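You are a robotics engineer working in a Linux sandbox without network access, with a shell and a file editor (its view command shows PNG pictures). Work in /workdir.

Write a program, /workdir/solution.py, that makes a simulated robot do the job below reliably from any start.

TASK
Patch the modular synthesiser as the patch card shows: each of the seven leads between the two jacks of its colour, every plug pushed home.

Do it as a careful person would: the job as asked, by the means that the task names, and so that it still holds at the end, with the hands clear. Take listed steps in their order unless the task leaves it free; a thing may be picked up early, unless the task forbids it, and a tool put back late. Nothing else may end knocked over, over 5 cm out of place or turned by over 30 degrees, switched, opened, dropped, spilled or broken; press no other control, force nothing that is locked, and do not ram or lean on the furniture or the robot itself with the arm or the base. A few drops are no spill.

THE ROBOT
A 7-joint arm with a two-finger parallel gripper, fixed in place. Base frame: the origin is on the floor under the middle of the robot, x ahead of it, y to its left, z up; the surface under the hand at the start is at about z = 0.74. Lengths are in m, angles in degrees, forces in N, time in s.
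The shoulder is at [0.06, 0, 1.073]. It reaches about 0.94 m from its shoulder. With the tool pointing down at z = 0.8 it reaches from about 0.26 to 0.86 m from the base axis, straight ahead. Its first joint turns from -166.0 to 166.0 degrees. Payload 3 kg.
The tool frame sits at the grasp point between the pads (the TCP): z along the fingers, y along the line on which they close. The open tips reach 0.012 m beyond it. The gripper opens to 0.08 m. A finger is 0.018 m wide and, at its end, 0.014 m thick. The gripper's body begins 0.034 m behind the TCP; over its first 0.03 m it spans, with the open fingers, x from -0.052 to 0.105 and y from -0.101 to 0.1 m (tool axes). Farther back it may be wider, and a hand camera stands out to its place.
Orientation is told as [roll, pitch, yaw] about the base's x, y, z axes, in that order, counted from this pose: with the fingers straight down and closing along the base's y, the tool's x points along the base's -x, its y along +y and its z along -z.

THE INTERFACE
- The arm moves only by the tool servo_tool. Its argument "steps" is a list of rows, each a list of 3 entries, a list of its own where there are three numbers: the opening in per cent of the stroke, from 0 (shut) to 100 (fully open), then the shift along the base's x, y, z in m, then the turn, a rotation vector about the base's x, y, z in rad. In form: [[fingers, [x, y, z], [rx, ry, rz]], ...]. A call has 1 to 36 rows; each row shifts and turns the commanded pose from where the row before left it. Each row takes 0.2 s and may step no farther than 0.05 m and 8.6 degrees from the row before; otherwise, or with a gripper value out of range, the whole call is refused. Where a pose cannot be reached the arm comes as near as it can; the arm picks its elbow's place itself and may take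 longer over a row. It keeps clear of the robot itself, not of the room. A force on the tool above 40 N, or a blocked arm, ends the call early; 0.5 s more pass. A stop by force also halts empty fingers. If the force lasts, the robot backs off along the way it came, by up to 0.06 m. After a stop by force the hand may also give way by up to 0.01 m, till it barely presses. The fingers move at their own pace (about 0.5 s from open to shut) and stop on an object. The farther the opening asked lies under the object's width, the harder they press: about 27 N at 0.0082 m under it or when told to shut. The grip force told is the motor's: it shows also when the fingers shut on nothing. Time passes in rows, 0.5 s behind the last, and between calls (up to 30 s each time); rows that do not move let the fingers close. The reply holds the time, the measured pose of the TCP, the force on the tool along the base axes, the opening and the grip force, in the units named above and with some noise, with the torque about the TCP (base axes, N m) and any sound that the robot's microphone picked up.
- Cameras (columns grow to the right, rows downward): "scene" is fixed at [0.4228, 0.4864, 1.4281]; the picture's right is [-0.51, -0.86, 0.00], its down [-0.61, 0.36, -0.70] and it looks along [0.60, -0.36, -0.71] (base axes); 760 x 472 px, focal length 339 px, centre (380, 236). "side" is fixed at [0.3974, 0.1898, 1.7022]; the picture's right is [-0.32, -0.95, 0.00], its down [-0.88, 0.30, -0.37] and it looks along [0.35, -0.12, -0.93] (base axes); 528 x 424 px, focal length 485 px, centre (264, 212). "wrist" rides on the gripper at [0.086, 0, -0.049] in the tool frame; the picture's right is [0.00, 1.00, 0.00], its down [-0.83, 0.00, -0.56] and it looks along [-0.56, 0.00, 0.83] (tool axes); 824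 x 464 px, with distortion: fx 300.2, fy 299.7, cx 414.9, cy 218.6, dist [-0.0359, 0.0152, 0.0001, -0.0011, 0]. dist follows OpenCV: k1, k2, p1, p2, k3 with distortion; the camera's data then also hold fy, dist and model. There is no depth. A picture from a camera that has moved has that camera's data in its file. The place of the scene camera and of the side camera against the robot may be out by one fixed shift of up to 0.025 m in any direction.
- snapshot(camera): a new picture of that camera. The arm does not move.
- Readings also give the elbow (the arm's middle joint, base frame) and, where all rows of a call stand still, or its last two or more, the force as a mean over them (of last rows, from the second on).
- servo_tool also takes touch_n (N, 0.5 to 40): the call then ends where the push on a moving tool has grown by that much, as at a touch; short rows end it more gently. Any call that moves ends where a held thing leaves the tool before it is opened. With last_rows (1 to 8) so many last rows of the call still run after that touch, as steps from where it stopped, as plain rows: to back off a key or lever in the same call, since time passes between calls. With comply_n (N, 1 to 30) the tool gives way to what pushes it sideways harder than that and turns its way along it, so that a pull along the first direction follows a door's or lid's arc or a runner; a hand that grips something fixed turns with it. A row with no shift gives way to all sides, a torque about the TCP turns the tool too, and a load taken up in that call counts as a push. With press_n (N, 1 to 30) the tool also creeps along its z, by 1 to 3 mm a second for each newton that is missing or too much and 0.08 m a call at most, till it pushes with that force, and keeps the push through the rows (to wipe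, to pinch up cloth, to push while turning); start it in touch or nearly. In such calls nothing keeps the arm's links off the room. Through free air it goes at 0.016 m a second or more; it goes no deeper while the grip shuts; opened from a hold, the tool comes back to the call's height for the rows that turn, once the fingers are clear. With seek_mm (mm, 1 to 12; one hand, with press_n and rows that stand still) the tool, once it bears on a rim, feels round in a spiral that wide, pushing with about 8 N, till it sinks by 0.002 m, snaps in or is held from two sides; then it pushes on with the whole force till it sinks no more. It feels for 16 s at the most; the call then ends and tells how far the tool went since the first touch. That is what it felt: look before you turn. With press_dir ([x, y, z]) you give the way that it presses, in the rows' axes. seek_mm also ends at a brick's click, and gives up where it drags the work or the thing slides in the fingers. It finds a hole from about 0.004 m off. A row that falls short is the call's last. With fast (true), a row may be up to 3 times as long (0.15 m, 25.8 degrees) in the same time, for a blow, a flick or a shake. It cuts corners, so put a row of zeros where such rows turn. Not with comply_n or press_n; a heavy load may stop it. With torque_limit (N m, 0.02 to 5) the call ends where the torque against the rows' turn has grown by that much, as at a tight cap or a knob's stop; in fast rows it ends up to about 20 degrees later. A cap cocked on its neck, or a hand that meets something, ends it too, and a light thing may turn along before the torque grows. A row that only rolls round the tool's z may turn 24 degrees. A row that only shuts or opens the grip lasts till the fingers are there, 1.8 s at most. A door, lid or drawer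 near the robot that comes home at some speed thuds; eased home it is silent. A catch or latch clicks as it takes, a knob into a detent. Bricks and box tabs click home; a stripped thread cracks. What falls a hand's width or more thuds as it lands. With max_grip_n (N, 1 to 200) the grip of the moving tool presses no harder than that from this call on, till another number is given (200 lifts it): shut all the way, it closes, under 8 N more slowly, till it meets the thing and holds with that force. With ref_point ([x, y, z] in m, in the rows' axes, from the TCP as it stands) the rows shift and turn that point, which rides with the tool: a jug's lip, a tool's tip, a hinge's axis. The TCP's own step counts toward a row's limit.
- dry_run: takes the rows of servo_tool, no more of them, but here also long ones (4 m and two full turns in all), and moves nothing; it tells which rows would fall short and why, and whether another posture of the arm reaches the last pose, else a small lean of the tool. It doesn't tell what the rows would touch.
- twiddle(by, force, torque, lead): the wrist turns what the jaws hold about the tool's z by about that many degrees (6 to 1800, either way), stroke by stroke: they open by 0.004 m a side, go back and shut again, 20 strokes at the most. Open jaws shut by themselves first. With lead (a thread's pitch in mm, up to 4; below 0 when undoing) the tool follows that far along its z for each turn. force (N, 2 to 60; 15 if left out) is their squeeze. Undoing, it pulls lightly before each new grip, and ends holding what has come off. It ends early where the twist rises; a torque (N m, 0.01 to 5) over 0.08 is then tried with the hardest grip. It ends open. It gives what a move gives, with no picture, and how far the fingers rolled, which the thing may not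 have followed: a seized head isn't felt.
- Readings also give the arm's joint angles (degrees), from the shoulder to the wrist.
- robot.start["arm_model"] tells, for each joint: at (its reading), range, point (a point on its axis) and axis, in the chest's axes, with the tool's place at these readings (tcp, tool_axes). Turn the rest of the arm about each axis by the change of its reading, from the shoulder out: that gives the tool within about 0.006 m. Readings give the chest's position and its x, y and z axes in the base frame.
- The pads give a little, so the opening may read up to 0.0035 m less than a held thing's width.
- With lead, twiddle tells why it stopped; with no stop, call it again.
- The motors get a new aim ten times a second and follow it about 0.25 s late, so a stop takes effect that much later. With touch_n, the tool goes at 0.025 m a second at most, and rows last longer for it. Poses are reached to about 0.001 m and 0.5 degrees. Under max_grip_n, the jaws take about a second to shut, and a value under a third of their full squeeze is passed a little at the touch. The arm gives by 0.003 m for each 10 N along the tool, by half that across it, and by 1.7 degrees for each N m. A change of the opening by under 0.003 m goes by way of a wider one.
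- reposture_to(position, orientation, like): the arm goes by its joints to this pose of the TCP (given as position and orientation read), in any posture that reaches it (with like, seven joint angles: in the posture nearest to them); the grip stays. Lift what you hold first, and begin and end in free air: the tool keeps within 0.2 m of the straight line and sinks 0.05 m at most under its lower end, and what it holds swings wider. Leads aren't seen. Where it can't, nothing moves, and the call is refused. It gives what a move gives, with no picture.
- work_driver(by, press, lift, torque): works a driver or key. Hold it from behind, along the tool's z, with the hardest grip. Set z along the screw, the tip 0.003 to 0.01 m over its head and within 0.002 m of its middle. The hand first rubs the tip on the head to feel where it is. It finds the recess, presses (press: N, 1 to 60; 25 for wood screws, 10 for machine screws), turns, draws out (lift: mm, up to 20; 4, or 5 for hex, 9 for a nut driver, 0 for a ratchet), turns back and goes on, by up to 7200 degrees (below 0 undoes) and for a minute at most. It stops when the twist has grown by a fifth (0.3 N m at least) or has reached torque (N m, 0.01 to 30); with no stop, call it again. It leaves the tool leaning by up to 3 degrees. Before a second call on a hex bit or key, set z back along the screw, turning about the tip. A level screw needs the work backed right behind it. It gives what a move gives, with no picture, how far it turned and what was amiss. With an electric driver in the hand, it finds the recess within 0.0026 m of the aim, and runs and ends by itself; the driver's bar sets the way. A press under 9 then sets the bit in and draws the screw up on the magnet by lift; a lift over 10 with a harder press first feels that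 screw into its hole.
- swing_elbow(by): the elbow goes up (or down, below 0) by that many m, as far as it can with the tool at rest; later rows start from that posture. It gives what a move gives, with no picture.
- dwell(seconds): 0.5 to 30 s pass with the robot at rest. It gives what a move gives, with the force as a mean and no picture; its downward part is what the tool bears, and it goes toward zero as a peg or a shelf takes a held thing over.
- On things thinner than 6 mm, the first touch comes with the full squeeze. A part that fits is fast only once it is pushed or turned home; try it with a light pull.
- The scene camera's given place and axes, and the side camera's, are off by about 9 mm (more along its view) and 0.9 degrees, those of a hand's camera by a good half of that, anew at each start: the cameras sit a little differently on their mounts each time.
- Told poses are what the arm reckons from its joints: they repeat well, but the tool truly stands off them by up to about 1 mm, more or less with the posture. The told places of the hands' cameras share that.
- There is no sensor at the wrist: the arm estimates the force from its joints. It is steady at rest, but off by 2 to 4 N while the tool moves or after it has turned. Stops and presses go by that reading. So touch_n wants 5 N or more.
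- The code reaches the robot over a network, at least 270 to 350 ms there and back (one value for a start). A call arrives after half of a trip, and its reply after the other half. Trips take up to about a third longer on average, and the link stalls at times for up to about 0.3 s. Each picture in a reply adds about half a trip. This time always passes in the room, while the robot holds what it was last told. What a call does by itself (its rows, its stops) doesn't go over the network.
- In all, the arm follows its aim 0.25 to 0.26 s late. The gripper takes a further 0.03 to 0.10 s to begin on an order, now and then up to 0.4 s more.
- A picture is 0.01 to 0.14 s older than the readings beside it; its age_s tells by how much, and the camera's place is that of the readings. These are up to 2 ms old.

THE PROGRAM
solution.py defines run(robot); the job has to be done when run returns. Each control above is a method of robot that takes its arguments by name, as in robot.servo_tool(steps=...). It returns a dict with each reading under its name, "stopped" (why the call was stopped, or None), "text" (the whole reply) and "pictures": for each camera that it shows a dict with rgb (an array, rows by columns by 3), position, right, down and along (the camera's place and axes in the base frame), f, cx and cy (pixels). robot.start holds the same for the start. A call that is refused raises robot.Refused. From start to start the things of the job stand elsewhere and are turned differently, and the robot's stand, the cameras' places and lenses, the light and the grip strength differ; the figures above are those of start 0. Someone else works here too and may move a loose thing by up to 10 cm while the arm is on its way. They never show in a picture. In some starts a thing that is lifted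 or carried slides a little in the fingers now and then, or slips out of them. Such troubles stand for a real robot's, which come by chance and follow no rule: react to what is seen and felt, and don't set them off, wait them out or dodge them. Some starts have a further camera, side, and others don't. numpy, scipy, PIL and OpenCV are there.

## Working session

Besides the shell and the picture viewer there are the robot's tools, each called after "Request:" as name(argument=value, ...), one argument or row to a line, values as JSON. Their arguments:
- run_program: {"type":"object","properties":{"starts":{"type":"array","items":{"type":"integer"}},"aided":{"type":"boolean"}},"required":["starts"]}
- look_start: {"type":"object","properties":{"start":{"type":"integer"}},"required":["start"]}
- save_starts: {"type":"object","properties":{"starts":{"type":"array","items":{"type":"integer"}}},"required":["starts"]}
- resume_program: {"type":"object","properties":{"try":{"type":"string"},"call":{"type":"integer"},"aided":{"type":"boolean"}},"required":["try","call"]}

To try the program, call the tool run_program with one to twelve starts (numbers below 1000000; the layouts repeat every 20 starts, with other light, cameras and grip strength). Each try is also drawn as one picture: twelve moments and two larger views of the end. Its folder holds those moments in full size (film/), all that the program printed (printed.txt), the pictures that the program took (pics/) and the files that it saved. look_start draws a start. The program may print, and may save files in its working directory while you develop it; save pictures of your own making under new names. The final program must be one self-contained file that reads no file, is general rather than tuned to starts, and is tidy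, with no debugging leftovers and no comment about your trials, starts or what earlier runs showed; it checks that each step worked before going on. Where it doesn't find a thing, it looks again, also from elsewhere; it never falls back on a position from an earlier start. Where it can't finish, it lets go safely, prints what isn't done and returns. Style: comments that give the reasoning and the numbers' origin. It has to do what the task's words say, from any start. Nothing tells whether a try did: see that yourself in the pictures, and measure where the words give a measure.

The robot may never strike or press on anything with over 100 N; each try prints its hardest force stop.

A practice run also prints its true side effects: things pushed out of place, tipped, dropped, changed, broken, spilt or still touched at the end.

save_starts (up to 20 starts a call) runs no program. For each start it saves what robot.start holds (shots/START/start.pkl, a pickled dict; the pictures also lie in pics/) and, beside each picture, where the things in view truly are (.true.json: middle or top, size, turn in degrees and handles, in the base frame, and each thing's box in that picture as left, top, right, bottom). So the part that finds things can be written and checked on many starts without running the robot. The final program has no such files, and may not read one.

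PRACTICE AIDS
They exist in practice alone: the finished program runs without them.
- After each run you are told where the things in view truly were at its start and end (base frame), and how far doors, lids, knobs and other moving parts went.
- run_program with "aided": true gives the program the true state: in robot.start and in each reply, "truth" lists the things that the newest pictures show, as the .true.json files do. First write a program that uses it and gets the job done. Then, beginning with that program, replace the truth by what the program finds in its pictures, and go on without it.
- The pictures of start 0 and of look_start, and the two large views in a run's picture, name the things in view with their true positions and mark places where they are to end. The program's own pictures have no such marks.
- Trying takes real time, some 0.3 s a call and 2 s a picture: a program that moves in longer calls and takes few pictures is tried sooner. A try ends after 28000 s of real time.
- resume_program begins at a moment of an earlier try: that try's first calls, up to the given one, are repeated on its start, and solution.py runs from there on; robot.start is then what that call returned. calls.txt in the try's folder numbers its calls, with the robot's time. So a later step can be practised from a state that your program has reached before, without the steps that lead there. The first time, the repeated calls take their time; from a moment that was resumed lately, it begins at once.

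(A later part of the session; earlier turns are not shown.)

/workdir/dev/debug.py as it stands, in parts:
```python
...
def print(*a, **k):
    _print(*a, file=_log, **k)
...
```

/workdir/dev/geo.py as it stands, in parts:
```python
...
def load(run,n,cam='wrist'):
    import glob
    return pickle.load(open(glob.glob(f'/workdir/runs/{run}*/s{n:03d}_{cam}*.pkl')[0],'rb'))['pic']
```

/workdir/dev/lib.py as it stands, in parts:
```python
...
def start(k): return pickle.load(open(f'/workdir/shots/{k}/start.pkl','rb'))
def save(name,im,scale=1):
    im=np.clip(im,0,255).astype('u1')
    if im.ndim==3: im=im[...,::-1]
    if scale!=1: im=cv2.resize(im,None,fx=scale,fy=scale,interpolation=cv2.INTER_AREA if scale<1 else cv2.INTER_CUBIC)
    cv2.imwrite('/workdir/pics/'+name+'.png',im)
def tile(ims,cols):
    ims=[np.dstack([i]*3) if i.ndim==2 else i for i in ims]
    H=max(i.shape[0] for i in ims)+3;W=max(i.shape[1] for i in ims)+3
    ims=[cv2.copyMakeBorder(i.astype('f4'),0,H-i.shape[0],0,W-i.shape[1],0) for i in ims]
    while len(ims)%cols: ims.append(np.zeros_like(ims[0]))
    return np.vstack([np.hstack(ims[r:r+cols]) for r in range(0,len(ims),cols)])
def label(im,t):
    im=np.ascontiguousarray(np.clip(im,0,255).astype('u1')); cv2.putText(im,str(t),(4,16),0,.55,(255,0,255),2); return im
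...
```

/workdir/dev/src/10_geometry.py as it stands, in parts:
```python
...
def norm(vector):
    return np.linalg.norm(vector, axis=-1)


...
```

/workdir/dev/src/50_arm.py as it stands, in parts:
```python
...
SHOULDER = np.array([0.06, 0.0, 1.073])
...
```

```bash
cd /workdir; cat dev/src/50_arm.py dev/src/60_grips.py
```

```text
# ---------------------------------------------------------------- the arm

SHOULDER = np.array([0.06, 0.0, 1.073])
WRIST_CAMERA = np.array([0.086, 0.0, -0.049])   # in the tool frame
STROKE = 80 * MM


class Pose:
    """A place of the TCP with the tool's yaw and lean (see attitude)."""

    def __init__(self, position, yaw, lean):
        self.position, self.lean = np.array(position, float), lean
        # The last joint lets the tool turn from -119 to 209 degrees off the arm's own
        # direction.  Counting the yaw within that span makes every turn go the open way round.
        middle = bearing(self.position - SHOULDER) + 45.0
        self.yaw = middle + wrap(yaw - middle)

    @classmethod
    def placing(cls, tool_point, target, yaw, lean):
        """The pose that brings a point of the tool frame to the target."""
        return cls(target - attitude(yaw, lean) @ tool_point, yaw, lean)

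    @property
    def frame(self):
        return Frame(self.position, attitude(self.yaw, self.lean))

    def shifted(self, shift):
        return Pose(self.position + shift, self.yaw, self.lean)

    def at_height(self, z):
        return Pose(raised(self.position, z), self.yaw, self.lean)

    def towards(self, goal, step=0.045, swing=8.0):
        """Evenly spaced poses up to and including the goal; the defaults fit servo_tool's rows."""
        angle = np.hypot(goal.yaw - self.yaw, goal.lean - self.lean)
        count = int(max(norm(goal.position - self.position) / step, angle / swing)) + 1
        return [Pose(self.position + share * (goal.position - self.position), self.yaw + share * (goal.yaw - self.yaw),
                     self.lean + share * (goal.lean - self.lean)) for share in np.arange(1, count + 1) / count]


class Mishap(Exception):
    """A step did not work; the job can go on from a fresh look."""


class Arm:
    """Moves in absolute poses, always reckoned from the last reading, so that errors don't add up."""

    def __init__(self, robot):
        self.robot = robot
        self.reading = robot.start
        self.opening = min(robot.start['width'], STROKE)
        self.mount = np.zeros(6)

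    @property
    def tool(self):
        turned = Rotation.from_euler('xyz', self.reading['orientation'], degrees=True).as_matrix()
        return Frame(self.reading['position'], turned @ FINGERS_DOWN)

    @property
    def pose(self):
        tool = self.tool
        yaw = bearing(tool.axes[:, 1]) - 90.0
        return Pose(tool.origin, yaw, np.degrees(np.arctan2(-tool.axes[:, 2] @ heading(yaw), -tool.axes[2, 2])))

    @property
    def width(self):
        return self.reading['width']

    def _row(self, shift=(0, 0, 0), rotation=(0, 0, 0)):
        return [100 * self.opening / STROKE, [float(x) for x in shift], [float(x) for x in rotation]]

    def _rows(self, goals, step, swing):
        rows, pose, frame = [], self.pose, self.tool
        for goal in goals:
            for pose in pose.towards(goal, step, swing):
                rotation = Rotation.from_matrix(pose.frame.axes @ frame.axes.T).as_rotvec()
                rows.append(self._row(pose.position - frame.origin, rotation))
                frame = pose.frame
        return rows

    def _run(self, rows, **options):
        """Runs the rows and tells why they stopped early, if they did."""
        for first in range(0, len(rows), 36):
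            self.reading = self.robot.servo_tool(steps=rows[first:first + 36], **options)
            if self.reading['stopped']:
                return self.reading['stopped']
        return None

    def move(self, *goals, step=0.045):
        """Through free air: any stop, or ending away from the last goal, is a mishap."""
        stop = self._run(self._rows(goals, step, 7.5))
        if stop:
            raise Mishap(stop)
        if norm(self.tool.origin - goals[-1].position) > 15 * MM:
            raise Mishap('the arm fell short')

    def press(self, goal, force):
        """Slowly towards the goal, till the push has grown by the force at most."""
        self._run(self._rows([goal], 2 * MM, 7.5), touch_n=force)

    def reaches(self, *goals):
        return 'fall short' not in self.robot.dry_run(steps=self._rows(goals, 0.1, 25.0)[:36])['text']

    def reposture(self, pose, joints):
        angles = Rotation.from_matrix(pose.frame.axes @ FINGERS_DOWN).as_euler('xyz', degrees=True)
        try:
            self.reading = self.robot.reposture_to(position=pose.position.tolist(), orientation=angles.tolist(),
                                                   like=[float(angle) for angle in joints])
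        except self.robot.Refused as refusal:
            raise Mishap(refusal)

    def fingers(self, opening):
        self.opening = opening
        self._run([self._row()] * 3)

    def look(self):
        return View(self.robot.snapshot(camera='wrist')['pictures']['wrist']).mounted(self.mount)


# ---------------------------------------------------------------- choosing a grip
# A plug lies level and has to go in upright.  The hand takes it leaning 45 degrees over the
# cable and plugs it leaning 45 degrees the other way: more either way, and the hand's body or
# its camera would meet the table.  A lead that can't be taken so is first pinched from above
# and laid out in front of the synthesiser.

PLUG_LEAN = 45.0
PLUG_AXIS = attitude(0, PLUG_LEAN).T @ -heading(0)      # towards the pin, in the tool frame
PLUG_BELOW = attitude(0, PLUG_LEAN).T @ -UP
GRIP_BEHIND_FRONT = 21 * MM                     # the pads then bear on the barrel's rear half
APPROACH_OPENING = 18 * MM
HOVER = 60 * MM                                 # back along the fingers: the camera then looks past them


def hand_outline():
    """Points on the hand in the tool frame, from the robot's description and from side views."""
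    fingers = [(x, side * y, z) for x in (-9, 9) for side in (-1, 1) for y, z in ((23, 12), (30, -25))]
    body = [(side * x, y, z) for side in (-1, 1) for x, z in ((20, -34), (32, -60), (32, -90))
            for y in range(-100, 101, 20)]
    camera = [(x, y, z) for x, z in ((-52, -44), (60, -34), (105, -34), (105, -70)) for y in (-40, 0, 40)]
    wrist = [65 * heading(angle) + z * UP for angle in range(0, 360, 30) for z in (-110, -150, -200, -270)]
    return np.array(fingers + body + camera + wrist) * MM


HAND = hand_outline()


def touch_height(lean):
    """The TCP's height when the fingertips are on the table; measured by touch at several leans."""
    return np.interp(abs(lean), [0, 15, 25], [0.7522, 0.7543, 0.755])


def within_reach(pose):
    """The wrist lies 0.21 m behind the TCP and 0.088 m off the tool's axis; the arm spans 0.70 m to it."""
    along = pose.frame.axes[:, 2]
    way = pose.position - 0.2104 * along - SHOULDER
    ahead = way @ along
    span = np.hypot(ahead, norm(way - ahead * along) - 0.088)
    turned = pose.yaw - bearing(pose.position - SHOULDER)
    return span < 0.69 and norm(pose.position[:2]) > 0.29 and -110 < turned < 200


def clearance(pose, panel, card):
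    """The hand's distance from the card and from the synthesiser with its knobs and plugs."""
    points = pose.frame.world(HAND)
    u, v, w = panel.local(points).T
    from_case = np.max([np.abs(u) - CASE[0], np.abs(v) - CASE[1], w - 35 * MM], axis=0)
    u, v, w = card.local(points).T
    from_card = np.max([np.abs(u) - CARD_SIZE[0] / 2, w, points[:, 2] - 1.0], axis=0)
    return min(from_case.min(), from_card.min())


class Grip:
    """A way to take a lead: by a plug, ready for a jack, or by a pinch that only serves to move it."""

    def __init__(self, piece, pose, ready, cost):
        self.piece, self.pose, self.ready, self.cost = piece, pose, ready, cost

    @classmethod
    def on_plug(cls, plug):
        place = plug.world([0, GRIP_BEHIND_FRONT - BARREL_LENGTH / 2, 0])
        return cls(plug, Pose(raised(place, touch_height(PLUG_LEAN)), plug.yaw, PLUG_LEAN), True, 0.0)

    @classmethod
    def pinches(cls, piece, cost):
        """A limp lead turns into line with the pads, so these may be askew; a lean gains reach."""
        for askew in (0, -18, 18, -35, 35):
            for yaw in piece.yaw + askew + np.array([0, 180]):
                for lean in (0, -15, 15, -30, 30):
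                    # The fingertips' middle, or their lower corner when leaning, comes down on the lead.
                    tips = np.array([-7 * MM * np.sign(lean), 0, 12 * MM])
                    pose = Pose.placing(tips, piece.origin, yaw, lean).at_height(touch_height(lean))
                    yield cls(piece, pose, False, cost + abs(askew) / 35 + abs(lean) / 40)

    @property
    def hover(self):
        return self.pose.shifted(-HOVER * self.pose.frame.axes[:, 2])

    def is_like(self, other, distance):
        return (self.ready == other.ready and norm(self.pose.position - other.pose.position) < distance
                and abs(self.pose.yaw - other.pose.yaw) < 15 and self.pose.lean == other.pose.lean)


def possible_grips(table, colour, with_pinches):
    """The grips that the map and the room allow, each with a cost."""
    cover = table.cover(colour)
    plugs = table.find(PLUG, cover, 3.5, 0.75)
    grips = [Grip.on_plug(plug) for plug in plugs]
    if with_pinches:
        for plug in plugs:
            grips += Grip.pinches(plug, 3.0)
        for cable in table.find(CABLE, cover, 1.2, 0.8):
            # Held near one end, the lead hangs with its plugs far apart.
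            from_end = min([norm(cable.origin - plug.origin) for plug in plugs] + [0.15])
            grips += Grip.pinches(cable, 4.5 + 10 * from_end)
    for grip in grips:
        if not within_reach(grip.pose):
            continue
        room = min(clearance(pose, table.panel, table.card) for pose in (grip.pose, grip.hover))
        overhang = table.overhang(grip.hover.frame.world(HAND)).max()
        clutter = table.clutter(colour, grip.piece, grip.pose.yaw)
        if room < 4 * MM or (grip.ready and (clutter > 25 or overhang > 0.0)):
            continue
        grip.cost += clutter / 15 + max(0, 1 - room / 0.02) + 60 * max(0, overhang + 0.01)
        yield grip
```

```bash
cd /workdir; cat dev/src/70_job.py; cat dev/debug.py dev/build.sh
```

```text
# ---------------------------------------------------------------- the job

TRAVEL_Z = TABLE_Z + 0.24       # the hand clears the plugged leads' arches
HANG_Z = TABLE_Z + 0.50         # a hanging lead clears the synthesiser
HANG_LENGTH = 0.38              # from the held plug to the far pin

# Camera places in the panel's frame (mm), with the hand's yaw from the panel's and its lean.
CARD_STATIONS = [(0, -300, 330, 0, -27), (-60, -220, 300, -10, -30), (60, -220, 300, 10, -30)]
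CLOSE_STATIONS = [(-100, -120, 170, -45, 5), (0, -120, 170, 0, 10), (100, -120, 170, 45, 5), (0, -170, 100, 0, -20)]
TABLE_STATIONS = [(260, -80, 310, -30, 10), (200, -230, 330, -20, 20), (0, -250, 300, 0, 30),
                  (-200, -230, 330, 20, 20), (-260, -80, 310, 30, 10)]
HOME_STATION = (0, -250, 300, 0, 15)


class Job:
    def __init__(self, robot):
        self.arm = Arm(robot)
        self.start_pictures = robot.start['pictures']
        self.panel = self.table = self.grey = self.patch = None
        self.seated = {}                        # jack: the colour that is in it
        self.failed_grips = []
        self.below = None                       # how far the held plug's axis passes from the TCP

    # ------------------------------------------------------------ looking

    def station(self, u, v, height, yaw, lean):
        return Pose.placing(WRIST_CAMERA, self.panel.world(np.array([u, v, height]) * MM), self.panel.yaw + yaw, lean)

    def look_from(self, station):
        self.arm.move(self.station(*station))
        return self.arm.look()

    def map_table(self):
        self.table.renew(self.arm.look(), self.arm.tool)

    def survey(self):
        self.arm.opening = APPROACH_OPENING
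        _, self.panel = max((spot_panel(View(self.start_pictures[camera])) for camera in ('scene', 'wrist')),
                            key=lambda found: found[0])
        overview = self.look_from(CARD_STATIONS[0])
        _, self.panel = spot_panel(overview)
        views = [self.look_from(station) for station in CLOSE_STATIONS]
        self.panel, self.arm.mount, counts = calibrate(views + [overview], self.panel)
        print('panel', self.panel.origin, self.panel.yaw, counts)
        self.grey = measure_grey([view.mounted(self.arm.mount) for view in views], self.panel)
        overview = overview.mounted(self.arm.mount)
        score, card = spot_card(overview, self.panel)
        self.patch = read_card(overview, card, self.grey)
        print('card', score, self.patch)
        self.table = Table(self.panel, card, self.grey)
        self.arm.move(self.station(*HOME_STATION))
        for station in TABLE_STATIONS:
            self.arm.move(self.station(*station))
            self.map_table()
        self.table.find_edges()
        print('table', self.table.top.origin, self.table.top.yaw, self.table.half_size)

    def go_home(self):
        """Up and in front of the synthesiser, with the elbow up and the wrist unfolded."""
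        arm, home = self.arm, self.station(*HOME_STATION)
        pose = arm.pose
        if pose.position[2] < TRAVEL_Z:
            arm.move(pose.at_height(TRAVEL_Z) if pose.lean > -40 else
                     Pose(raised((pose.position + home.position) / 2, TRAVEL_Z), pose.yaw, -35))
        joints = arm.reading['joint angles']
        if abs(joints[2]) > 30 or abs(joints[4]) > 60:
            azimuth = bearing(home.position - SHOULDER)
            arm.reposture(home, [azimuth, -10, 0, 135, 0, 70, azimuth - home.yaw])
        else:
            arm.move(home)

    # ------------------------------------------------------------ taking hold

    def best_grip(self, colour, with_pinches, planned=None):
        def cost(grip):
            return (grip.cost + sum(2.0 for failed in self.failed_grips if grip.is_like(failed, 20 * MM))
                    - (1.0 if planned and grip.is_like(planned, 12 * MM) else 0.0))

        return min(possible_grips(self.table, colour, with_pinches), key=cost, default=None)

    def close_in(self, colour, with_pinches):
        """Hovers over the best grip and returns it as seen from there, or None if there is none."""
        arm = self.arm
        grip = self.best_grip(colour, with_pinches)
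        for _ in range(5):
            if grip is None:
                return None
            print('grip', colour, grip.ready, grip.pose.position, round(grip.pose.yaw), grip.pose.lean, round(grip.cost, 1))
            way = [grip.hover.at_height(TABLE_Z + 0.19), grip.hover]
            if arm.pose.position[2] < TABLE_Z + 0.19:
                way.insert(0, arm.pose.at_height(TABLE_Z + 0.19))
            if not arm.reaches(*way, grip.pose):
                self.failed_grips += [grip] * 5
                grip = self.best_grip(colour, with_pinches)
                continue
            arm.move(*way)
            self.map_table()
            planned, grip = grip, self.best_grip(colour, with_pinches, grip)
            if grip and grip.is_like(planned, 12 * MM):
                return grip
        raise Mishap('no steady grip')

    def take(self, colour, grip):
        arm = self.arm
        self.failed_grips.append(grip)
        arm.move(grip.pose.shifted(-14 * MM * grip.pose.frame.axes[:, 2]), step=0.02)
        arm.move(grip.pose, step=0.004)
        arm.fingers(0.0)
        self.below = arm.tool.origin[2] - LYING_Z
        arm.move(arm.pose.shifted(0.02 * UP), step=0.01)
        if not (7.5 * MM if grip.ready else 1 * MM) < arm.width < 10.5 * MM:
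            raise Mishap('the fingers did not get the lead alone')
        if grip.ready:
            self.held_tip(colour)
        self.failed_grips.pop()

    def held_tip(self, colour):
        """Where the held plug's pin ends, in the tool frame.

        Along the axis the picture changes from the barrel's colour to bare metal, whatever lies behind.
        """
        view, tool = self.arm.look(), self.arm.tool
        pitch = 0.25 * MM
        along = np.arange(6 * MM, 42 * MM, pitch)
        strip = [[step * PLUG_AXIS + self.below * PLUG_BELOW + (0, side * MM, 0) for side in (-1, -0.5, 0, 0.5, 1)]
                 for step in along]
        way = np.array(HUES[colour])
        strength = (hue(view.sample(tool.world(strip)).mean(1)) - self.grey) @ way / (way @ way)
        half = 12
        drop = np.convolve(strength, np.repeat([-1 / half, 1 / half], half), 'valid')
        edge = along[drop.argmax() + half] - pitch / 2
        print('held', colour, round(edge / MM, 1), round(drop.max(), 2), round(self.below / MM, 1))
        if drop.max() < 0.25 or not 7.5 * MM < self.arm.width < 10.5 * MM:
            raise Mishap('no plug sits between the pads')
        return (edge + PIN_LENGTH) * PLUG_AXIS + self.below * PLUG_BELOW

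    def hang(self):
        """Lifts the held lead till it hangs free."""
        pose = self.arm.pose
        inward = min(1.0, 0.64 / norm(pose.position[:2]))
        self.arm.move(Pose(raised(pose.position * (2 + inward) / 3, TABLE_Z + 0.15), pose.yaw, pose.lean),
                      Pose(raised(pose.position * inward, HANG_Z), pose.yaw, 0.0))

    def crowding(self, colour, start, end, width):
        """Area (square mm) of other leads in a lane on the table."""
        lane = Frame.facing(start, bearing(end - start))
        spots = lane.world(Grid((-width / 2, width / 2), (0, norm(end - start)), 2 * MM).points())
        others = self.table.covered * self.table.on_top - self.table.cover(colour)
        return 4 * self.table.sample(others, spots).sum()

    def lay_out(self, colour):
        """Trails the pinched lead across the free table in front of the synthesiser and lets go."""
        def cost(lane):
            start, end = lane
            grip = Grip.on_plug(Frame.facing(start, bearing(end - start)))
            return (self.crowding(colour, start, end, 0.07) / 300 + self.crowding(colour, start, (start + end) / 2, 0.1) / 100
                    + 100 * max(0, self.table.overhang(np.array(lane)).max() + 0.07)
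                    + 100 * max(0, 0.36 - min(norm(start[:2]), norm(end[:2]), norm(start[:2] + end[:2]) / 2))
                    + 100 * max(0, 0.03 - clearance(grip.pose, self.panel, self.table.card)))

        lanes = [(self.table.frame.world([u - side * 0.16, v, 0]), self.table.frame.world([u + side * 0.16, v + slant, 0]))
                 for u in (-0.08, 0.0, 0.08) for v in np.arange(-0.32, -0.17, 0.035) for slant in (-0.04, 0.0, 0.04)
                 for side in (-1, 1)]
        start, end = min(lanes, key=cost)
        yaw = bearing(end - start)
        self.hang()
        self.arm.move(Pose(raised(start, HANG_Z), self.arm.pose.yaw, 0))
        self.arm.move(Pose(raised(start, TABLE_Z + HANG_LENGTH), yaw, 0), Pose(raised(end, TABLE_Z + 0.02), yaw, 0), step=0.03)
        self.arm.fingers(APPROACH_OPENING)

    # ------------------------------------------------------------ plugging

    def plug_yaw(self, jack):
        row, column = jack
        return self.panel.yaw + (12 if (row, column + 1) in self.seated else 22)

    def over(self, tip, point, height, yaw):
        return Pose.placing(tip, self.panel.world(point + height * UP), yaw, -PLUG_LEAN)

    def carry_first(self, colour, jack):
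        """Lands the hanging plug well in front of the jack and draws the cable out straight from there."""
        arm, target = self.arm, raised(self.panel.world(jack_point(jack)), TABLE_Z)

        def cost(angle):
            way = -heading(self.panel.yaw + angle)
            return (abs(angle) / 20 + self.crowding(colour, target + 0.21 * way, target + 0.31 * way, 0.07) / 100
                    + 100 * max(0, self.table.overhang(target + 0.3 * way) + 0.03))

        angle = min(range(-25, 26, 5), key=cost)
        way = -heading(self.panel.yaw + angle)
        reach = next((far for far in np.arange(0.30, 0.22, -0.01) if self.table.overhang(target + far * way) < -0.03), 0.22)
        print('lane', angle, reach)
        tip = self.held_tip(colour)
        swung = self.panel.yaw + 55
        self.hang()
        arm.move(Pose(raised(target + reach * way, HANG_Z), swung, 0))
        arm.move(Pose(raised(target + reach * way, TABLE_Z + HANG_LENGTH), swung, 0),
                 Pose(raised(target + 0.19 * way, TABLE_Z + 0.29), swung, -25),
                 Pose(raised(target + 0.08 * way, TABLE_Z + 0.19), swung - 5, -PLUG_LEAN),
                 self.over(tip, jack_point(jack), 45 * MM, self.plug_yaw(jack)), step=0.03)

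    def carry_second(self, colour, first, jack):
        """Takes the free plug to its jack by way of the knobs, so that the slack comes to lie behind the jacks."""
        arm, tip = self.arm, self.held_tip(colour)
        anchor, target = jack_point(first), jack_point(jack)
        middle = (anchor + target) / 2
        swung = self.panel.yaw + 50
        arm.move(Pose(self.panel.world([anchor[0], -0.16, 0.13]), swung, 0),
                 self.over(tip, np.array([middle[0], -0.08, 0]), 0.16, swung),
                 self.over(tip, np.array([middle[0], 0.05, 0]), 0.16, swung),
                 self.over(tip, np.array([middle[0], 0.05, 0]), 0.07, swung),
                 self.over(tip, target, 0.06, swung - 10),
                 self.over(tip, target, 0.045, self.plug_yaw(jack)), step=0.03)

    def gap(self, tip):
        """Between the panel and the held barrel."""
        return self.panel.local(self.arm.tool.world(tip))[2] + PIN_LENGTH

    def insert(self, colour, jack):
        arm, yaw = self.arm, self.plug_yaw(jack)
        tip = self.held_tip(colour)
        if not arm.reaches(self.over(tip, jack_point(jack), -20 * MM, yaw)):
            arm.move(self.over(tip, jack_point(jack), 0.11, yaw))
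            azimuth = bearing(arm.pose.position - SHOULDER)
            arm.reposture(arm.pose, [azimuth + 35, 28, -35, 125, 145, 15, -135])
        ahead = self.panel.axes.T @ heading(yaw)
        for shift in np.array([0, 3, -3, 6, -6]) * MM:
            aim = jack_point(jack) + shift * ahead
            arm.move(self.over(tip, aim, 10 * MM, yaw), step=0.015)
            arm.move(self.over(tip, aim, 4 * MM, yaw), step=0.003)
            arm.press(self.over(tip, aim, -7 * MM, yaw), 13)
            tip = self.held_tip(colour)
            print('poke', shift, self.panel.local(arm.tool.world(tip)) - aim, round(self.gap(tip) / MM, 1))
            if self.gap(tip) < 11.5 * MM:
                break
        else:
            raise Mishap('the pin did not find the jack')
        for _ in range(3):
            arm.press(arm.pose.shifted(-(self.gap(tip) + 2.5 * MM) * UP), 15)
            snapped = 'snap' in arm.reading['text']
            tip = self.held_tip(colour)
            print('push', snapped, round(self.gap(tip) / MM, 1))
            if snapped or self.gap(tip) < 0.3 * MM:
                break
        else:
            raise Mishap('the plug did not go home')
        self.seated[jack] = colour
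        arm.fingers(14 * MM)
        back = -arm.tool.axes[:, 2]
        arm.move(arm.pose.shifted(0.03 * back), arm.pose.shifted(0.05 * back + 0.04 * UP), step=0.015)
        arm.opening = APPROACH_OPENING

    def unplug(self, colour, jack):
        arm, yaw = self.arm, self.plug_yaw(jack)
        self.below = touch_height(PLUG_LEAN) - LYING_Z
        tip = (GRIP_BEHIND_FRONT + PIN_LENGTH) * PLUG_AXIS + self.below * PLUG_BELOW
        hold = self.over(tip, jack_point(jack), -PIN_LENGTH, yaw)
        back = -hold.frame.axes[:, 2]
        arm.move(Pose(hold.position + 0.1 * back + 0.07 * UP, yaw + 30, -PLUG_LEAN), hold.shifted(0.05 * back))
        arm.move(hold, step=0.01)
        arm.fingers(0.0)
        arm.move(hold.shifted(0.03 * UP), step=0.003)
        del self.seated[jack]

    def recover(self):
        """After a mishap: lays down whatever is in the fingers, in front of the synthesiser."""
        arm = self.arm
        if arm.opening == 0.0 and arm.width > 1 * MM:
            if arm.pose.position[2] > TABLE_Z + 0.045:
                arm.move(arm.pose.shifted(0.06 * UP), Pose(self.panel.world([0, -0.17, 0.13]), self.panel.yaw + 50, 0))
                arm.move(Pose(raised(self.panel.world([0, -0.24, 0]), TABLE_Z + 0.02), self.panel.yaw, 20))
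        arm.fingers(APPROACH_OPENING)

    def patch_lead(self, colour):
        first, second = self.patch[colour]
        self.go_home()
        self.map_table()
        if first not in self.seated:
            cover = self.table.cover(colour)
            middle = np.median(self.table.points[cover > 0.5], axis=0)
            nearest = min(TABLE_STATIONS, key=lambda station: norm(self.station(*station).position[:2] - middle[:2]))
            self.arm.move(self.station(*nearest))
            self.map_table()
            grip = self.close_in(colour, True)
            if grip is None:
                raise Mishap('no grip')
            self.take(colour, grip)
            if grip.ready:
                self.carry_first(colour, first)
                self.insert(colour, first)
            else:
                self.lay_out(colour)
        else:
            grip = self.close_in(colour, False)
            if grip:
                self.take(colour, grip)
                self.carry_second(colour, first, second)
                self.insert(colour, second)
            else:
                self.go_home()
                self.unplug(colour, first)
                self.carry_first(colour, first)
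                self.insert(colour, first)

    def run(self):
        self.survey()
        for colour in sorted(self.patch, key=lambda colour: self.patch[colour][0][1]):
            for _ in range(7):
                if all(jack in self.seated for jack in self.patch[colour]):
                    break
                print('=====', colour, len(self.seated))
                try:
                    self.patch_lead(colour)
                except Mishap as mishap:
                    print('MISHAP', mishap)
                    self.recover()
        self.go_home()
        self.arm.look()
        print('seated', len(self.seated))


def run(robot):
    Job(robot).run()


# ---- development wrapper
import pickle as _pickle, time as _time, traceback as _tb
np.set_printoptions(precision=4, suppress=True, linewidth=200)
_KNOWN = ('t','position','orientation','contact_force','ft_torque','width','gripper_force','joint angles','elbow','chest position','chest axes','stops so far','mean force','truth')
_log = open('log.txt', 'w', buffering=1)
_print = print
def print(*a, **k):
    _print(*a, file=_log, **k)
class _Logged:
    def __init__(s, robot):
        s._r = robot; s.start = robot.start; s.Refused = robot.Refused; s.n = 0; s.calls = 0; s.last = robot.start; s.t0 = _time.time(); s.truth = None
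    def __getattr__(s, name):
        f = getattr(s._r, name)
        def call(**k):
            t = _time.time(); r = f(**k); s.calls += 1
            if name == 'snapshot':
                cam = k['camera']; s.truth = r.get('truth')
                _pickle.dump(dict(pic=r['pictures'][cam], r={a: b for a, b in s.last.items() if a != 'pictures'}, truth=s.truth), open('s%03d_%s.pkl' % (s.calls, cam), 'wb'))
                print('   #%d snap %s' % (s.calls, cam))
            elif 'position' in r and name != 'dry_run':
                s.last = r
                extra = [l[:150] for l in r['text'].split('\n') if l.split(':')[0] not in _KNOWN and not l.startswith('joints allow')]
                print('   #%d %s[%s] t=%.1f w=%.0f p=%s o=%s f=%s g=%.4f q=%s e=%s %s %s' % (s.calls, name[:5], len(k.get('steps', [])), r['t'], _time.time() - s.t0, r['position'], r['orientation'], r.get('mean force', r['contact_force']), r['width'], [round(q) for q in r['joint angles']], [round(q, 2) for q in r['elbow']], {a: b for a, b in k.items() if a != 'steps'} or '', extra or ''))
            else:
                print('   #%d %s %s' % (s.calls, name, r['text'][:300].replace('\n', ' | ')))
            return r
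        return call
_inner = run
def run(robot):
    global _ROBOT
    _ROBOT = _Logged(robot)
    try:
        _inner(_ROBOT)
    except Exception:
        print(_tb.format_exc()); _print(_tb.format_exc()[-600:])
    _print(''.join(l for l in open('log.txt') if l.startswith(('MISHAP','seated')))[:500], end='')
    _print('END wall %.0f calls %d' % (_time.time() - _ROBOT.t0, _ROBOT.calls))
#!/bin/bash
# build.sh [extra files]: sources + extras + the logging wrapper
cd /workdir; cat dev/src/*.py "$@" dev/debug.py > solution.py; python3 -m py_compile solution.py && rm -rf __pycache__
```

```bash
cd /workdir; ls runs/010_start0 | head -20; ls runs/010_start0/film; cat dev/lib.py dev/kin.py dev/sh.py dev/lg.sh; cat dev/e8.py
```

```text
calls.txt
film
film.png
log.txt
pics
printed.txt
s002_wrist.pkl
s004_wrist.pkl
s006_wrist.pkl
s008_wrist.pkl
s010_wrist.pkl
s013_wrist.pkl
s015_wrist.pkl
s017_wrist.pkl
s019_wrist.pkl
s021_wrist.pkl
s023_wrist.pkl
s025_wrist.pkl
s028_wrist.pkl
s030_wrist.pkl
00_0s.png
01_59s.png
02_110s.png
03_214s.png
04_334s.png
05_519s.png
06_754s.png
07_932s.png
08_1150s.png
09_1494s.png
10_1838s.png
11_2175s.png
import glob,pickle,json,sys,time
for _f in sorted(glob.glob('/workdir/dev/src/*.py')): exec(compile(open(_f).read(),_f,'exec'))
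def start(k): return pickle.load(open(f'/workdir/shots/{k}/start.pkl','rb'))
def save(name,im,scale=1):
    im=np.clip(im,0,255).astype('u1')
    if im.ndim==3: im=im[...,::-1]
    if scale!=1: im=cv2.resize(im,None,fx=scale,fy=scale,interpolation=cv2.INTER_AREA if scale<1 else cv2.INTER_CUBIC)
    cv2.imwrite('/workdir/pics/'+name+'.png',im)
def tile(ims,cols):
    ims=[np.dstack([i]*3) if i.ndim==2 else i for i in ims]
    H=max(i.shape[0] for i in ims)+3;W=max(i.shape[1] for i in ims)+3
    ims=[cv2.copyMakeBorder(i.astype('f4'),0,H-i.shape[0],0,W-i.shape[1],0) for i in ims]
    while len(ims)%cols: ims.append(np.zeros_like(ims[0]))
    return np.vstack([np.hstack(ims[r:r+cols]) for r in range(0,len(ims),cols)])
def label(im,t):
    im=np.ascontiguousarray(np.clip(im,0,255).astype('u1')); cv2.putText(im,str(t),(4,16),0,.55,(255,0,255),2); return im
np.set_printoptions(precision=4,suppress=True,linewidth=200)
def shots(run):
    return [pickle.load(open(f,'rb')) for f in sorted(glob.glob(f'/workdir/runs/{run}/s[0-9]*_wrist.pkl'),key=lambda f:int(f.split('/s')[-1].split('_')[0]))]
def shot(run,n,cam='wrist'): return pickle.load(open(f'/workdir/runs/{run}/s{n:03d}_{cam}.pkl','rb'))
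def toolof(r): return Frame(r['position'],Rotation.from_euler('xyz', r['orientation'], degrees=True).as_matrix()@FINGERS_DOWN)
def sheet(run,ns,cols=3,scale=0.75,crop=None,name='a'):
    ims=[]
    for n in ns:
        f=glob.glob(f'/workdir/runs/{run}/s{n:03d}_*.pkl')[0]; im=pickle.load(open(f,'rb'))['pic']['rgb']
        if crop: im=im[crop[0]:crop[1],crop[2]:crop[3]]
        ims.append(label(cv2.resize(im,None,fx=scale,fy=scale,interpolation=cv2.INTER_AREA if scale<1 else cv2.INTER_CUBIC),n))
    save(name,tile(ims,cols))
exec(open('/workdir/dev/lib.py').read())
M=start(0)['arm_model']; CH=np.array([0,0,1.073])
def fk(q,links=False):
    R=np.eye(3);t=np.zeros(3);L=[]
    for a,p,d in zip(np.array(M['axis']),np.array(M['point']),np.radians(np.array(q)-M['at'])):
        L.append(R@p+t+CH); r=Rotation.from_rotvec(a/norm(a)*d).as_matrix(); t=R@(p-r@p)+t; R=R@r
    f=Frame(R@np.array(M['tcp'])+t+CH,R@np.array(M['tool_axes']).T)
    return (f,L) if links else f
RG=np.array(M['range'])
def ik(pose,like):
    F=pose.frame; like=np.clip(like,RG[:,0]+1,RG[:,1]-1)
    def r(q): f=fk(q); return np.r_[(f.origin-F.origin)*1000,np.degrees(Rotation.from_matrix(f.axes@F.axes.T).as_rotvec())*3,(q-like)*.02]
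    s=least_squares(r,like,bounds=RG.T); return s.x,norm(s.fun[:6])
if __name__=='__main__':
  for x in (.6,.73):
    for u in (-.15,.15):
      for yaw in (0,20):
        a=Pose((x-.15,-u,.93),yaw,-20); b=Pose((x-.12,-u,.93),yaw,-45); az=bearing(a.position-SHOULDER)
        qa,ea=ik(a,[az,0,0,150,0,10,az-yaw]); qb,eb=ik(b,[az,5,15,145,130,15,-135+az-yaw])
        qc,ec=ik(Pose((x-.054,-u,.81),yaw,-45),qb)
        path=np.array([fk(qa+s*(qb-qa)).origin for s in np.linspace(0,1,11)]); dev=path-np.linspace(path[0],path[-1],11)
        print(x,u,yaw,qa.round(),qb.round(),qc.round(),np.round([ea,eb,ec],1),dev[norm(dev).argmax()].round(2),fk(qc,1)[1][3].round(2))
exec(open('/workdir/dev/lib.py').read())
# sh.py run n,n,n cols scale [r0,r1,c0,c1]
a=sys.argv
sheet(a[1],[int(x) for x in a[2].split(',')],int(a[3]),float(a[4]),[int(x) for x in a[5].split(',')] if len(a)>5 else None)
#!/bin/bash
# lg.sh run pattern before after : compact log excerpts
grep -B$3 -A$4 -m${5:-3} "$2" /workdir/runs/$1/log.txt | sed -e 's/ w=[0-9]*//' -e "s/{'position.*//" -e 's/the commanded pose is now.*//' -e 's/, / /g' | cut -c1-230


def plugs_of(colour):
    _ROBOT.snapshot(camera='scene')
    a = [t for t in _ROBOT.truth if colour in t['name'] and 'plug' in t['name']]
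    return a

def run(robot):
    job = Job(robot); job.survey(); arm = job.arm; P = job.panel
    def tell(tag):
        print('TRUE', tag, [((P.local(t['centre']) * 1000).round().tolist(), t['tilt']) for t in plugs_of('yellow')], (P.local(arm.tool.origin) * 1000).round())
    grip = job.close_in('yellow', False); job.take('yellow', grip)
    p = arm.pose
    arm.move(p.at_height(1.0)); tell('lifted')
    arm.move(Pose(P.world([0.0, -0.25, 0.42]), P.yaw + 60, 45)); tell('hang45')
    robot.dwell(seconds=5); tell('hang45+5')
    robot.dwell(seconds=10); tell('hang45+15')
    arm.move(Pose(P.world([0.0, -0.25, 0.42]), P.yaw + 60, 0)); tell('hang0')
    arm.move(Pose(P.world([0.0, -0.15, 0.42]), P.yaw + 60, -45)); tell('hang-45'); arm.look()
    robot.dwell(seconds=5); tell('hang-45+5')
    arm.move(Pose(P.world([0.0, -0.15, 0.42]), P.yaw + 120, -45)); tell('yaw120'); arm.look()
    robot.dwell(seconds=5); tell('yaw120+5')
    arm.move(Pose(P.world([0.0, -0.15, 0.42]), P.yaw + 50, -45)); tell('yaw50')
    arm.move(Pose(P.world([0.0, -0.15, 0.25]), P.yaw + 50, -45)); tell('low')
    arm.move(Pose(P.world([0.0, -0.15, 0.1]), P.yaw + 50, -45)); tell('lower')
```

View /workdir/start0/pics/000_side.png

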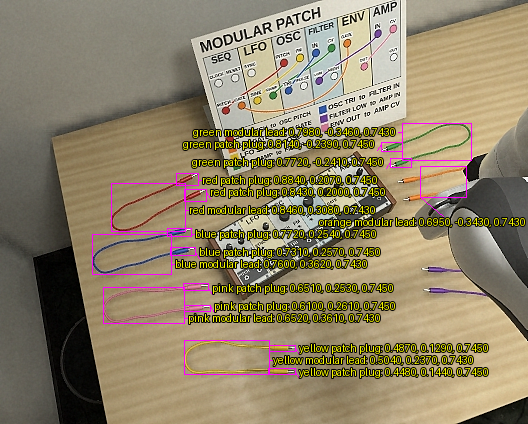

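View /workdir/runs/010_start0/film.png

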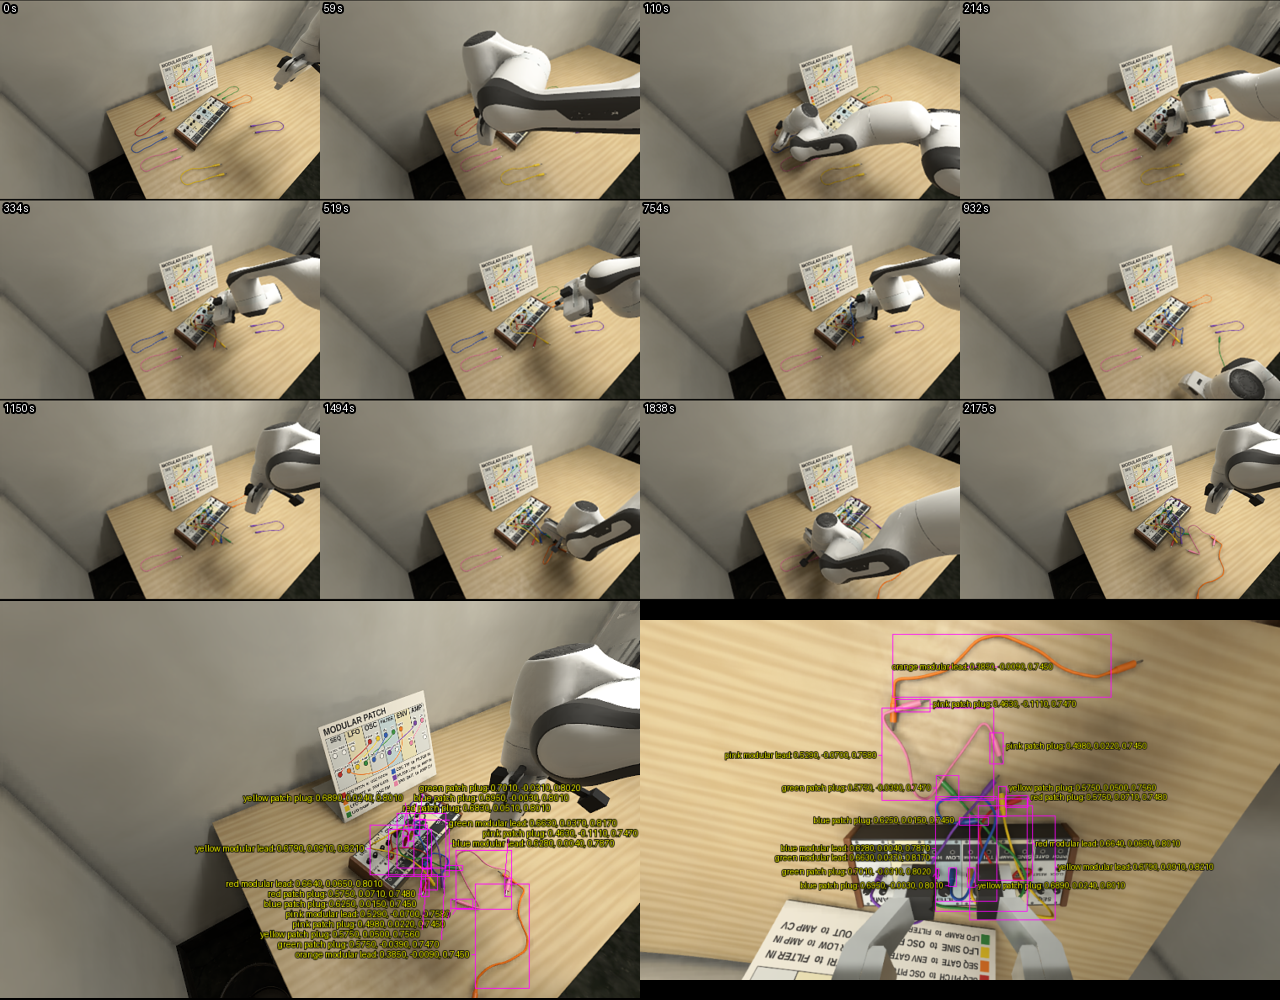

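```bash
cd /workdir; grep TRUE runs/011_start0/log.txt | cut -c1-200; python3 - <<'E'
exec(open('dev/lib.py').read())
ims=[]
for k in range(20):
    s=start(k); ims.append(label(cv2.resize(s['pictures']['scene']['rgb'],None,fx=.5,fy=.5,interpolation=cv2.INTER_AREA),k))
save('a',tile(ims,4))
E
```

```text
TRUE lifted [([-184.0, -218.0, 199.0], 91), ([-157.0, -182.0, -38.0], 61)] [-193. -213.  210.]
TRUE hang45 [([10.0, -256.0, 410.0], 91), ([-11.0, -219.0, 79.0], 11)] [   1. -251.  419.]
TRUE hang45+5 [([9.0, -256.0, 410.0], 91), ([-45.0, -213.0, 76.0], 4)] [   1. -251.  419.]
TRUE hang45+15 [([9.0, -256.0, 410.0], 91), ([-45.0, -213.0, 76.0], 4)] [   1. -251.  419.]
TRUE hang0 [([-0.0, -251.0, 407.0], 46), ([-55.0, -210.0, 110.0], 4)] [  -1. -250.  420.]
TRUE hang-45 [([-8.0, -145.0, 412.0], 1), ([-56.0, -156.0, 136.0], 7)] [   1. -150.  421.]
TRUE hang-45+5 [([-8.0, -145.0, 412.0], 1), ([-47.0, -123.0, 132.0], 2)] [   1. -150.  421.]
TRUE yaw120 [([-9.0, -155.0, 410.0], 1), ([-50.0, -151.0, 131.0], 7)] [  -0. -150.  420.]
TRUE yaw120+5 [([-9.0, -155.0, 410.0], 1), ([-49.0, -167.0, 129.0], 3)] [  -0. -150.  420.]
TRUE yaw50 [([-8.0, -144.0, 410.0], 1), ([-45.0, -136.0, 128.0], 5)] [  -0. -150.  420.]
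TRUE low [([-7.0, -144.0, 240.0], 1), ([-33.0, -98.0, -25.0], 11)] [   0. -150.  249.]
TRUE lower [([-8.0, -144.0, 91.0], 1), ([-31.0, -91.0, -42.0], 75)] [  -0. -150.  100.]
```

```bash
cd /workdir; python3 - <<'E'
exec(open('dev/lib.py').read())
t=json.load(open(glob.glob('shots/0/pics/*scene.true.json')[0])); print(str(t)[:900])
for k in range(20):
    T={}
    for f in glob.glob(f'shots/{k}/pics/*.true.json'):
        j=json.load(open(f)); j=j if isinstance(j,list) else j.get('things',j)
        for a in j:
            if 'plug' in a['name']:
                c=a.get('centre',a.get('middle')); T.setdefault(a['name'].split()[0],set()).add(tuple(np.round(c[:2],3)))
    out=[]
    for c,ps in T.items():
        d=[norm(np.array(p)-SHOULDER[:2]) for p in ps]; out.append((min(d),max(d),c))
    out.sort()
    print(k,' '.join('%s %.2f/%.2f'%(c[:2],a,b) for a,b,c in out))
E
```

```text
{'time_s': 0.0, 'things': [{'name': 'red modular lead', 'centre': [0.846, 0.308, 0.743], 'corners': [[0.819, 0.374, 0.742], [0.839, 0.222, 0.745], [0.88, 0.229, 0.745], [0.851, 0.377, 0.742]], 'top_z': 0.745, 'box': [320, 276, 380, 323]}, {'name': 'red patch plug', 'centre': [0.843, 0.2, 0.745], 'size': [0.01, 0.01, 0.05], 'yaw': 166.0, 'tilt': 90, 'foot_top_z': [0.74, 0.75], 'box': [379, 276, 395, 288]}, {'name': 'red patch plug', 'centre': [0.884, 0.207, 0.745], 'size': [0.01, 0.01, 0.05], 'yaw': 171.0, 'tilt': 90, 'foot_top_z': [0.74, 0.75], 'box': [368, 267, 383, 278]}, {'name': 'blue modular lead', 'centre': [0.76, 0.362, 0.743], 'corners': [[0.733, 0.28, 0.745], [0.774, 0.277, 0.745], [0.781, 0.427, 0.742], [0.742, 0.425, 0.742]], 'top_z': 0.745, 'box': [311, 316, 383, 363]}, {'name': 'blue patch plug', 'centre': [0.731, 0.257, 0.745], 'size': [0.01, 0.01, 0.05], 'yaw': 5.0, 'tilt'
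0 ye 0.41/0.45 pi 0.61/0.64 bl 0.72/0.76 gr 0.75/0.79 re 0.81/0.85
1 ye 0.40/0.44 pi 0.50/0.53 bl 0.67/0.72 gr 0.76/0.81 re 0.79/0.83
2 ye 0.34/0.38 pi 0.43/0.47 bl 0.61/0.65 re 0.69/0.73 gr 0.74/0.78
3 ye 0.38/0.41 pi 0.52/0.55 bl 0.67/0.70 gr 0.70/0.74 re 0.76/0.81
4 ye 0.55/0.58 pi 0.61/0.64 bl 0.70/0.74 gr 0.76/0.80 re 0.77/0.81
5 ye 0.38/0.42 pi 0.45/0.49 bl 0.63/0.67 re 0.73/0.76 gr 0.73/0.77
6 ye 0.39/0.43 pi 0.48/0.52 bl 0.66/0.70 re 0.75/0.79 gr 0.80/0.84
7 ye 0.46/0.50 pi 0.63/0.67 bl 0.74/0.78 gr 0.75/0.79 re 0.81/0.85
8 pi 0.47/0.51 ye 0.50/0.52 bl 0.70/0.74 re 0.71/0.75 gr 0.74/0.79
9 ye 0.44/0.47 pi 0.62/0.66 bl 0.72/0.75 gr 0.73/0.77 re 0.76/0.80
10 ye 0.51/0.54 pi 0.62/0.65 bl 0.68/0.72 re 0.73/0.77 gr 0.79/0.83
11 ye 0.41/0.45 pi 0.63/0.67 bl 0.72/0.75 gr 0.74/0.78 re 0.79/0.83
12 ye 0.35/0.39 pi 0.57/0.61 bl 0.67/0.71 gr 0.70/0.74 re 0.78/0.82
13 ye 0.51/0.55 pi 0.62/0.66 bl 0.69/0.73 re 0.76/0.80 gr 0.80/0.85
14 pi 0.45/0.49 ye 0.60/0.64 bl 0.70/0.74 re 0.76/0.80 gr 0.78/0.82
15 ye 0.50/0.53 pi 0.61/0.64 bl 0.70/0.74 gr 0.70/0.74 re 0.81/0.85
16 ye 0.47/0.51 pi 0.56/0.59 bl 0.69/0.73 gr 0.73/0.77 re 0.80/0.84
17 ye 0.52/0.55 pi 0.53/0.57 bl 0.70/0.74 gr 0.76/0.80 re 0.80/0.84
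18 ye 0.40/0.44 pi 0.60/0.64 or 0.62/0.62 gr 0.70/0.75 re 0.72/0.76 bl 0.73/0.73
19 ye 0.45/0.49 pi 0.52/0.56 bl 0.61/0.65 re 0.70/0.74 gr 0.72/0.76
```

```bash
cd /workdir; for r in 010_start0 010_start1 010_start7; do echo $r; grep -E "^(poke|push|MISHAP|held|=====)" runs/$r/log.txt | grep -B12 -m2 "did not go home" | cut -c1-120; done; dev/lg.sh 010_start1 "did not go home" 22 0 1
```

```text
010_start0
held blue 20.1 0.74 10.0
held blue 19.6 0.74 10.0
held blue 19.4 0.72 10.0
poke 0.0 [ 0.0005 -0.0001  0.0009] 14.9
held blue 18.9 0.71 10.0
poke 0.003 [ 0.0007  0.     -0.0056] 8.4
held blue 19.4 0.75 10.0
push False 6.1
held blue 19.1 0.75 10.0
push False 5.7
held blue 19.1 0.74 10.0
push False 5.1
MISHAP the plug did not go home
--
held orange 20.4 0.95 10.0
held orange 19.9 1.04 10.0
held orange 19.4 1.03 10.0
poke 0.0 [0.0003 0.0001 0.0012] 15.2
held orange 19.6 0.97 10.0
poke 0.003 [ 0.      0.0009 -0.0044] 9.6
held orange 19.1 0.87 10.0
push False 6.2
held orange 18.9 0.89 10.0
push False 6.2
held orange 18.6 0.85 10.0
push False 6.3
MISHAP the plug did not go home
010_start1
held green 19.6 0.67 9.8
held green 19.9 0.98 9.8
held green 19.1 0.98 9.8
poke 0.0 [0.0002 0.0005 0.    ] 14.0
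held green 18.6 0.9 9.8
poke 0.003 [ 0.0005  0.0005 -0.0049] 9.1
held green 18.6 0.85 9.8
push False 5.2
held green 18.4 0.9 9.8
push False 5.3
held green 18.9 0.88 9.8
push False 4.6
MISHAP the plug did not go home
--
held pink 19.1 0.92 10.1
poke 0.0 [-0.      0.0002 -0.0019] 12.1
held pink 18.9 0.88 10.1
poke 0.003 [-0.0004  0.0004 -0.0015] 12.5
held pink 18.9 0.91 10.1
poke -0.003 [ 0.0001 -0.0002 -0.0047] 9.3
held pink 17.1 0.69 10.1
push False 7.4
held pink 15.6 0.69 10.1
push False 8.9
held pink 16.1 0.7 10.1
push False 8.4
MISHAP the plug did not go home
010_start7
held red 21.4 0.83 10.3
poke 0.0 [ 0.0003 -0.0012 -0.0023] 11.7
held red 21.4 0.81 10.3
poke 0.003 [ 0.0007 -0.0001 -0.0009] 13.1
held red 21.1 0.84 10.3
poke -0.003 [-0.      0.0003 -0.0047] 9.3
held red 21.1 0.76 10.3
push False 4.5
held red 21.4 0.77 10.3
push False 4.2
held red 21.1 0.81 10.3
push False 4.4
MISHAP the plug did not go home
--
held green 18.4 0.9 10.7
poke 0.0 [ 0.0003 -0.0006 -0.0014] 12.6
held green 18.9 0.9 10.7
poke 0.003 [ 0.0004  0.0002 -0.0014] 12.6
held green 18.9 0.84 10.7
poke -0.003 [ 0.0004  0.0004 -0.0055] 8.5
held green 18.4 0.78 10.7
push False 5.5
held green 18.6 0.81 10.7
push False 5.3
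held green 18.4 0.77 10.7
push False 5.6
MISHAP the plug did not go home
   #527 servo[6] t=1046.4 p=[0.7007 -0.1174 0.8234] o=[0.1 -45.3 19.7] f=[-1.5 1.3 12.3] g=0.0088 q=[9 36 -21 113 113 31 -128] e=[0.31 0.01 1.28] {'touch_n': 13} 
   #528 snap wrist
held green 19.1 0.98 9.8
poke 0.0 [0.0002 0.0005 0.    ] 14.0
   #529 servo[1] t=1048.0 p=[0.7027 -0.1157 0.8275] o=[0.0 -44.8 19.8] f=[0.6 0.0 -0.8] g=0.0088 q=[9 36 -21 113 112 30 -126] e=[0.31 0.01 1.28]  
   #530 servo[1] t=1049.1 p=[0.7034 -0.1168 0.8273] o=[0.0 -44.9 19.8] f=[1.0 -0.2 -0.9] g=0.0088 q=[9 36 -21 113 112 30 -126] e=[0.31 0.01 1.28]  
   #531 servo[6] t=1051.1 p=[0.7035 -0.1165 0.818] o=[-0.5 -45.1 20.3] f=[0.0 -1.2 3.7] g=0.0088 q=[9 37 -21 112 113 31 -128] e=[0.32 0.01 1.28] {'touch_n': 13} 
   #532 snap wrist
held green 18.6 0.9 9.8
poke 0.003 [ 0.0005  0.0005 -0.0049] 9.1
   #533 servo[6] t=1054.0 p=[0.7029 -0.1167 0.814] o=[0.1 -45.6 19.8] f=[-3.0 -1.0 1.2] g=0.0088 q=[8 38 -21 112 114 32 -129] e=[0.32 0.01 1.28] {'touch_n': 15} ["stopped in row 6: the force on the tool changed by as much as was a
   #534 snap wrist
held green 18.6 0.85 9.8
push False 5.2
   #535 servo[4] t=1056.5 p=[0.7029 -0.1167 0.8139] o=[-0.1 -45.4 19.9] f=[-2.5 -1.3 2.6] g=0.0088 q=[9 38 -21 112 114 31 -129] e=[0.32 0.01 1.28] {'touch_n': 15} ["stopped in row 4: the force on the tool changed by as much as was
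   #536 snap wrist
held green 18.4 0.9 9.8
push False 5.3
   #537 servo[4] t=1059.0 p=[0.7033 -0.1167 0.8137] o=[0.1 -45.5 19.8] f=[-3.3 -0.4 2.3] g=0.0088 q=[8 38 -20 112 114 32 -129] e=[0.32 0.01 1.28] {'touch_n': 15} ["stopped in row 4: the force on the tool changed by as much as was 
   #538 snap wrist
held green 18.9 0.88 9.8
push False 4.6
MISHAP the plug did not go home
```

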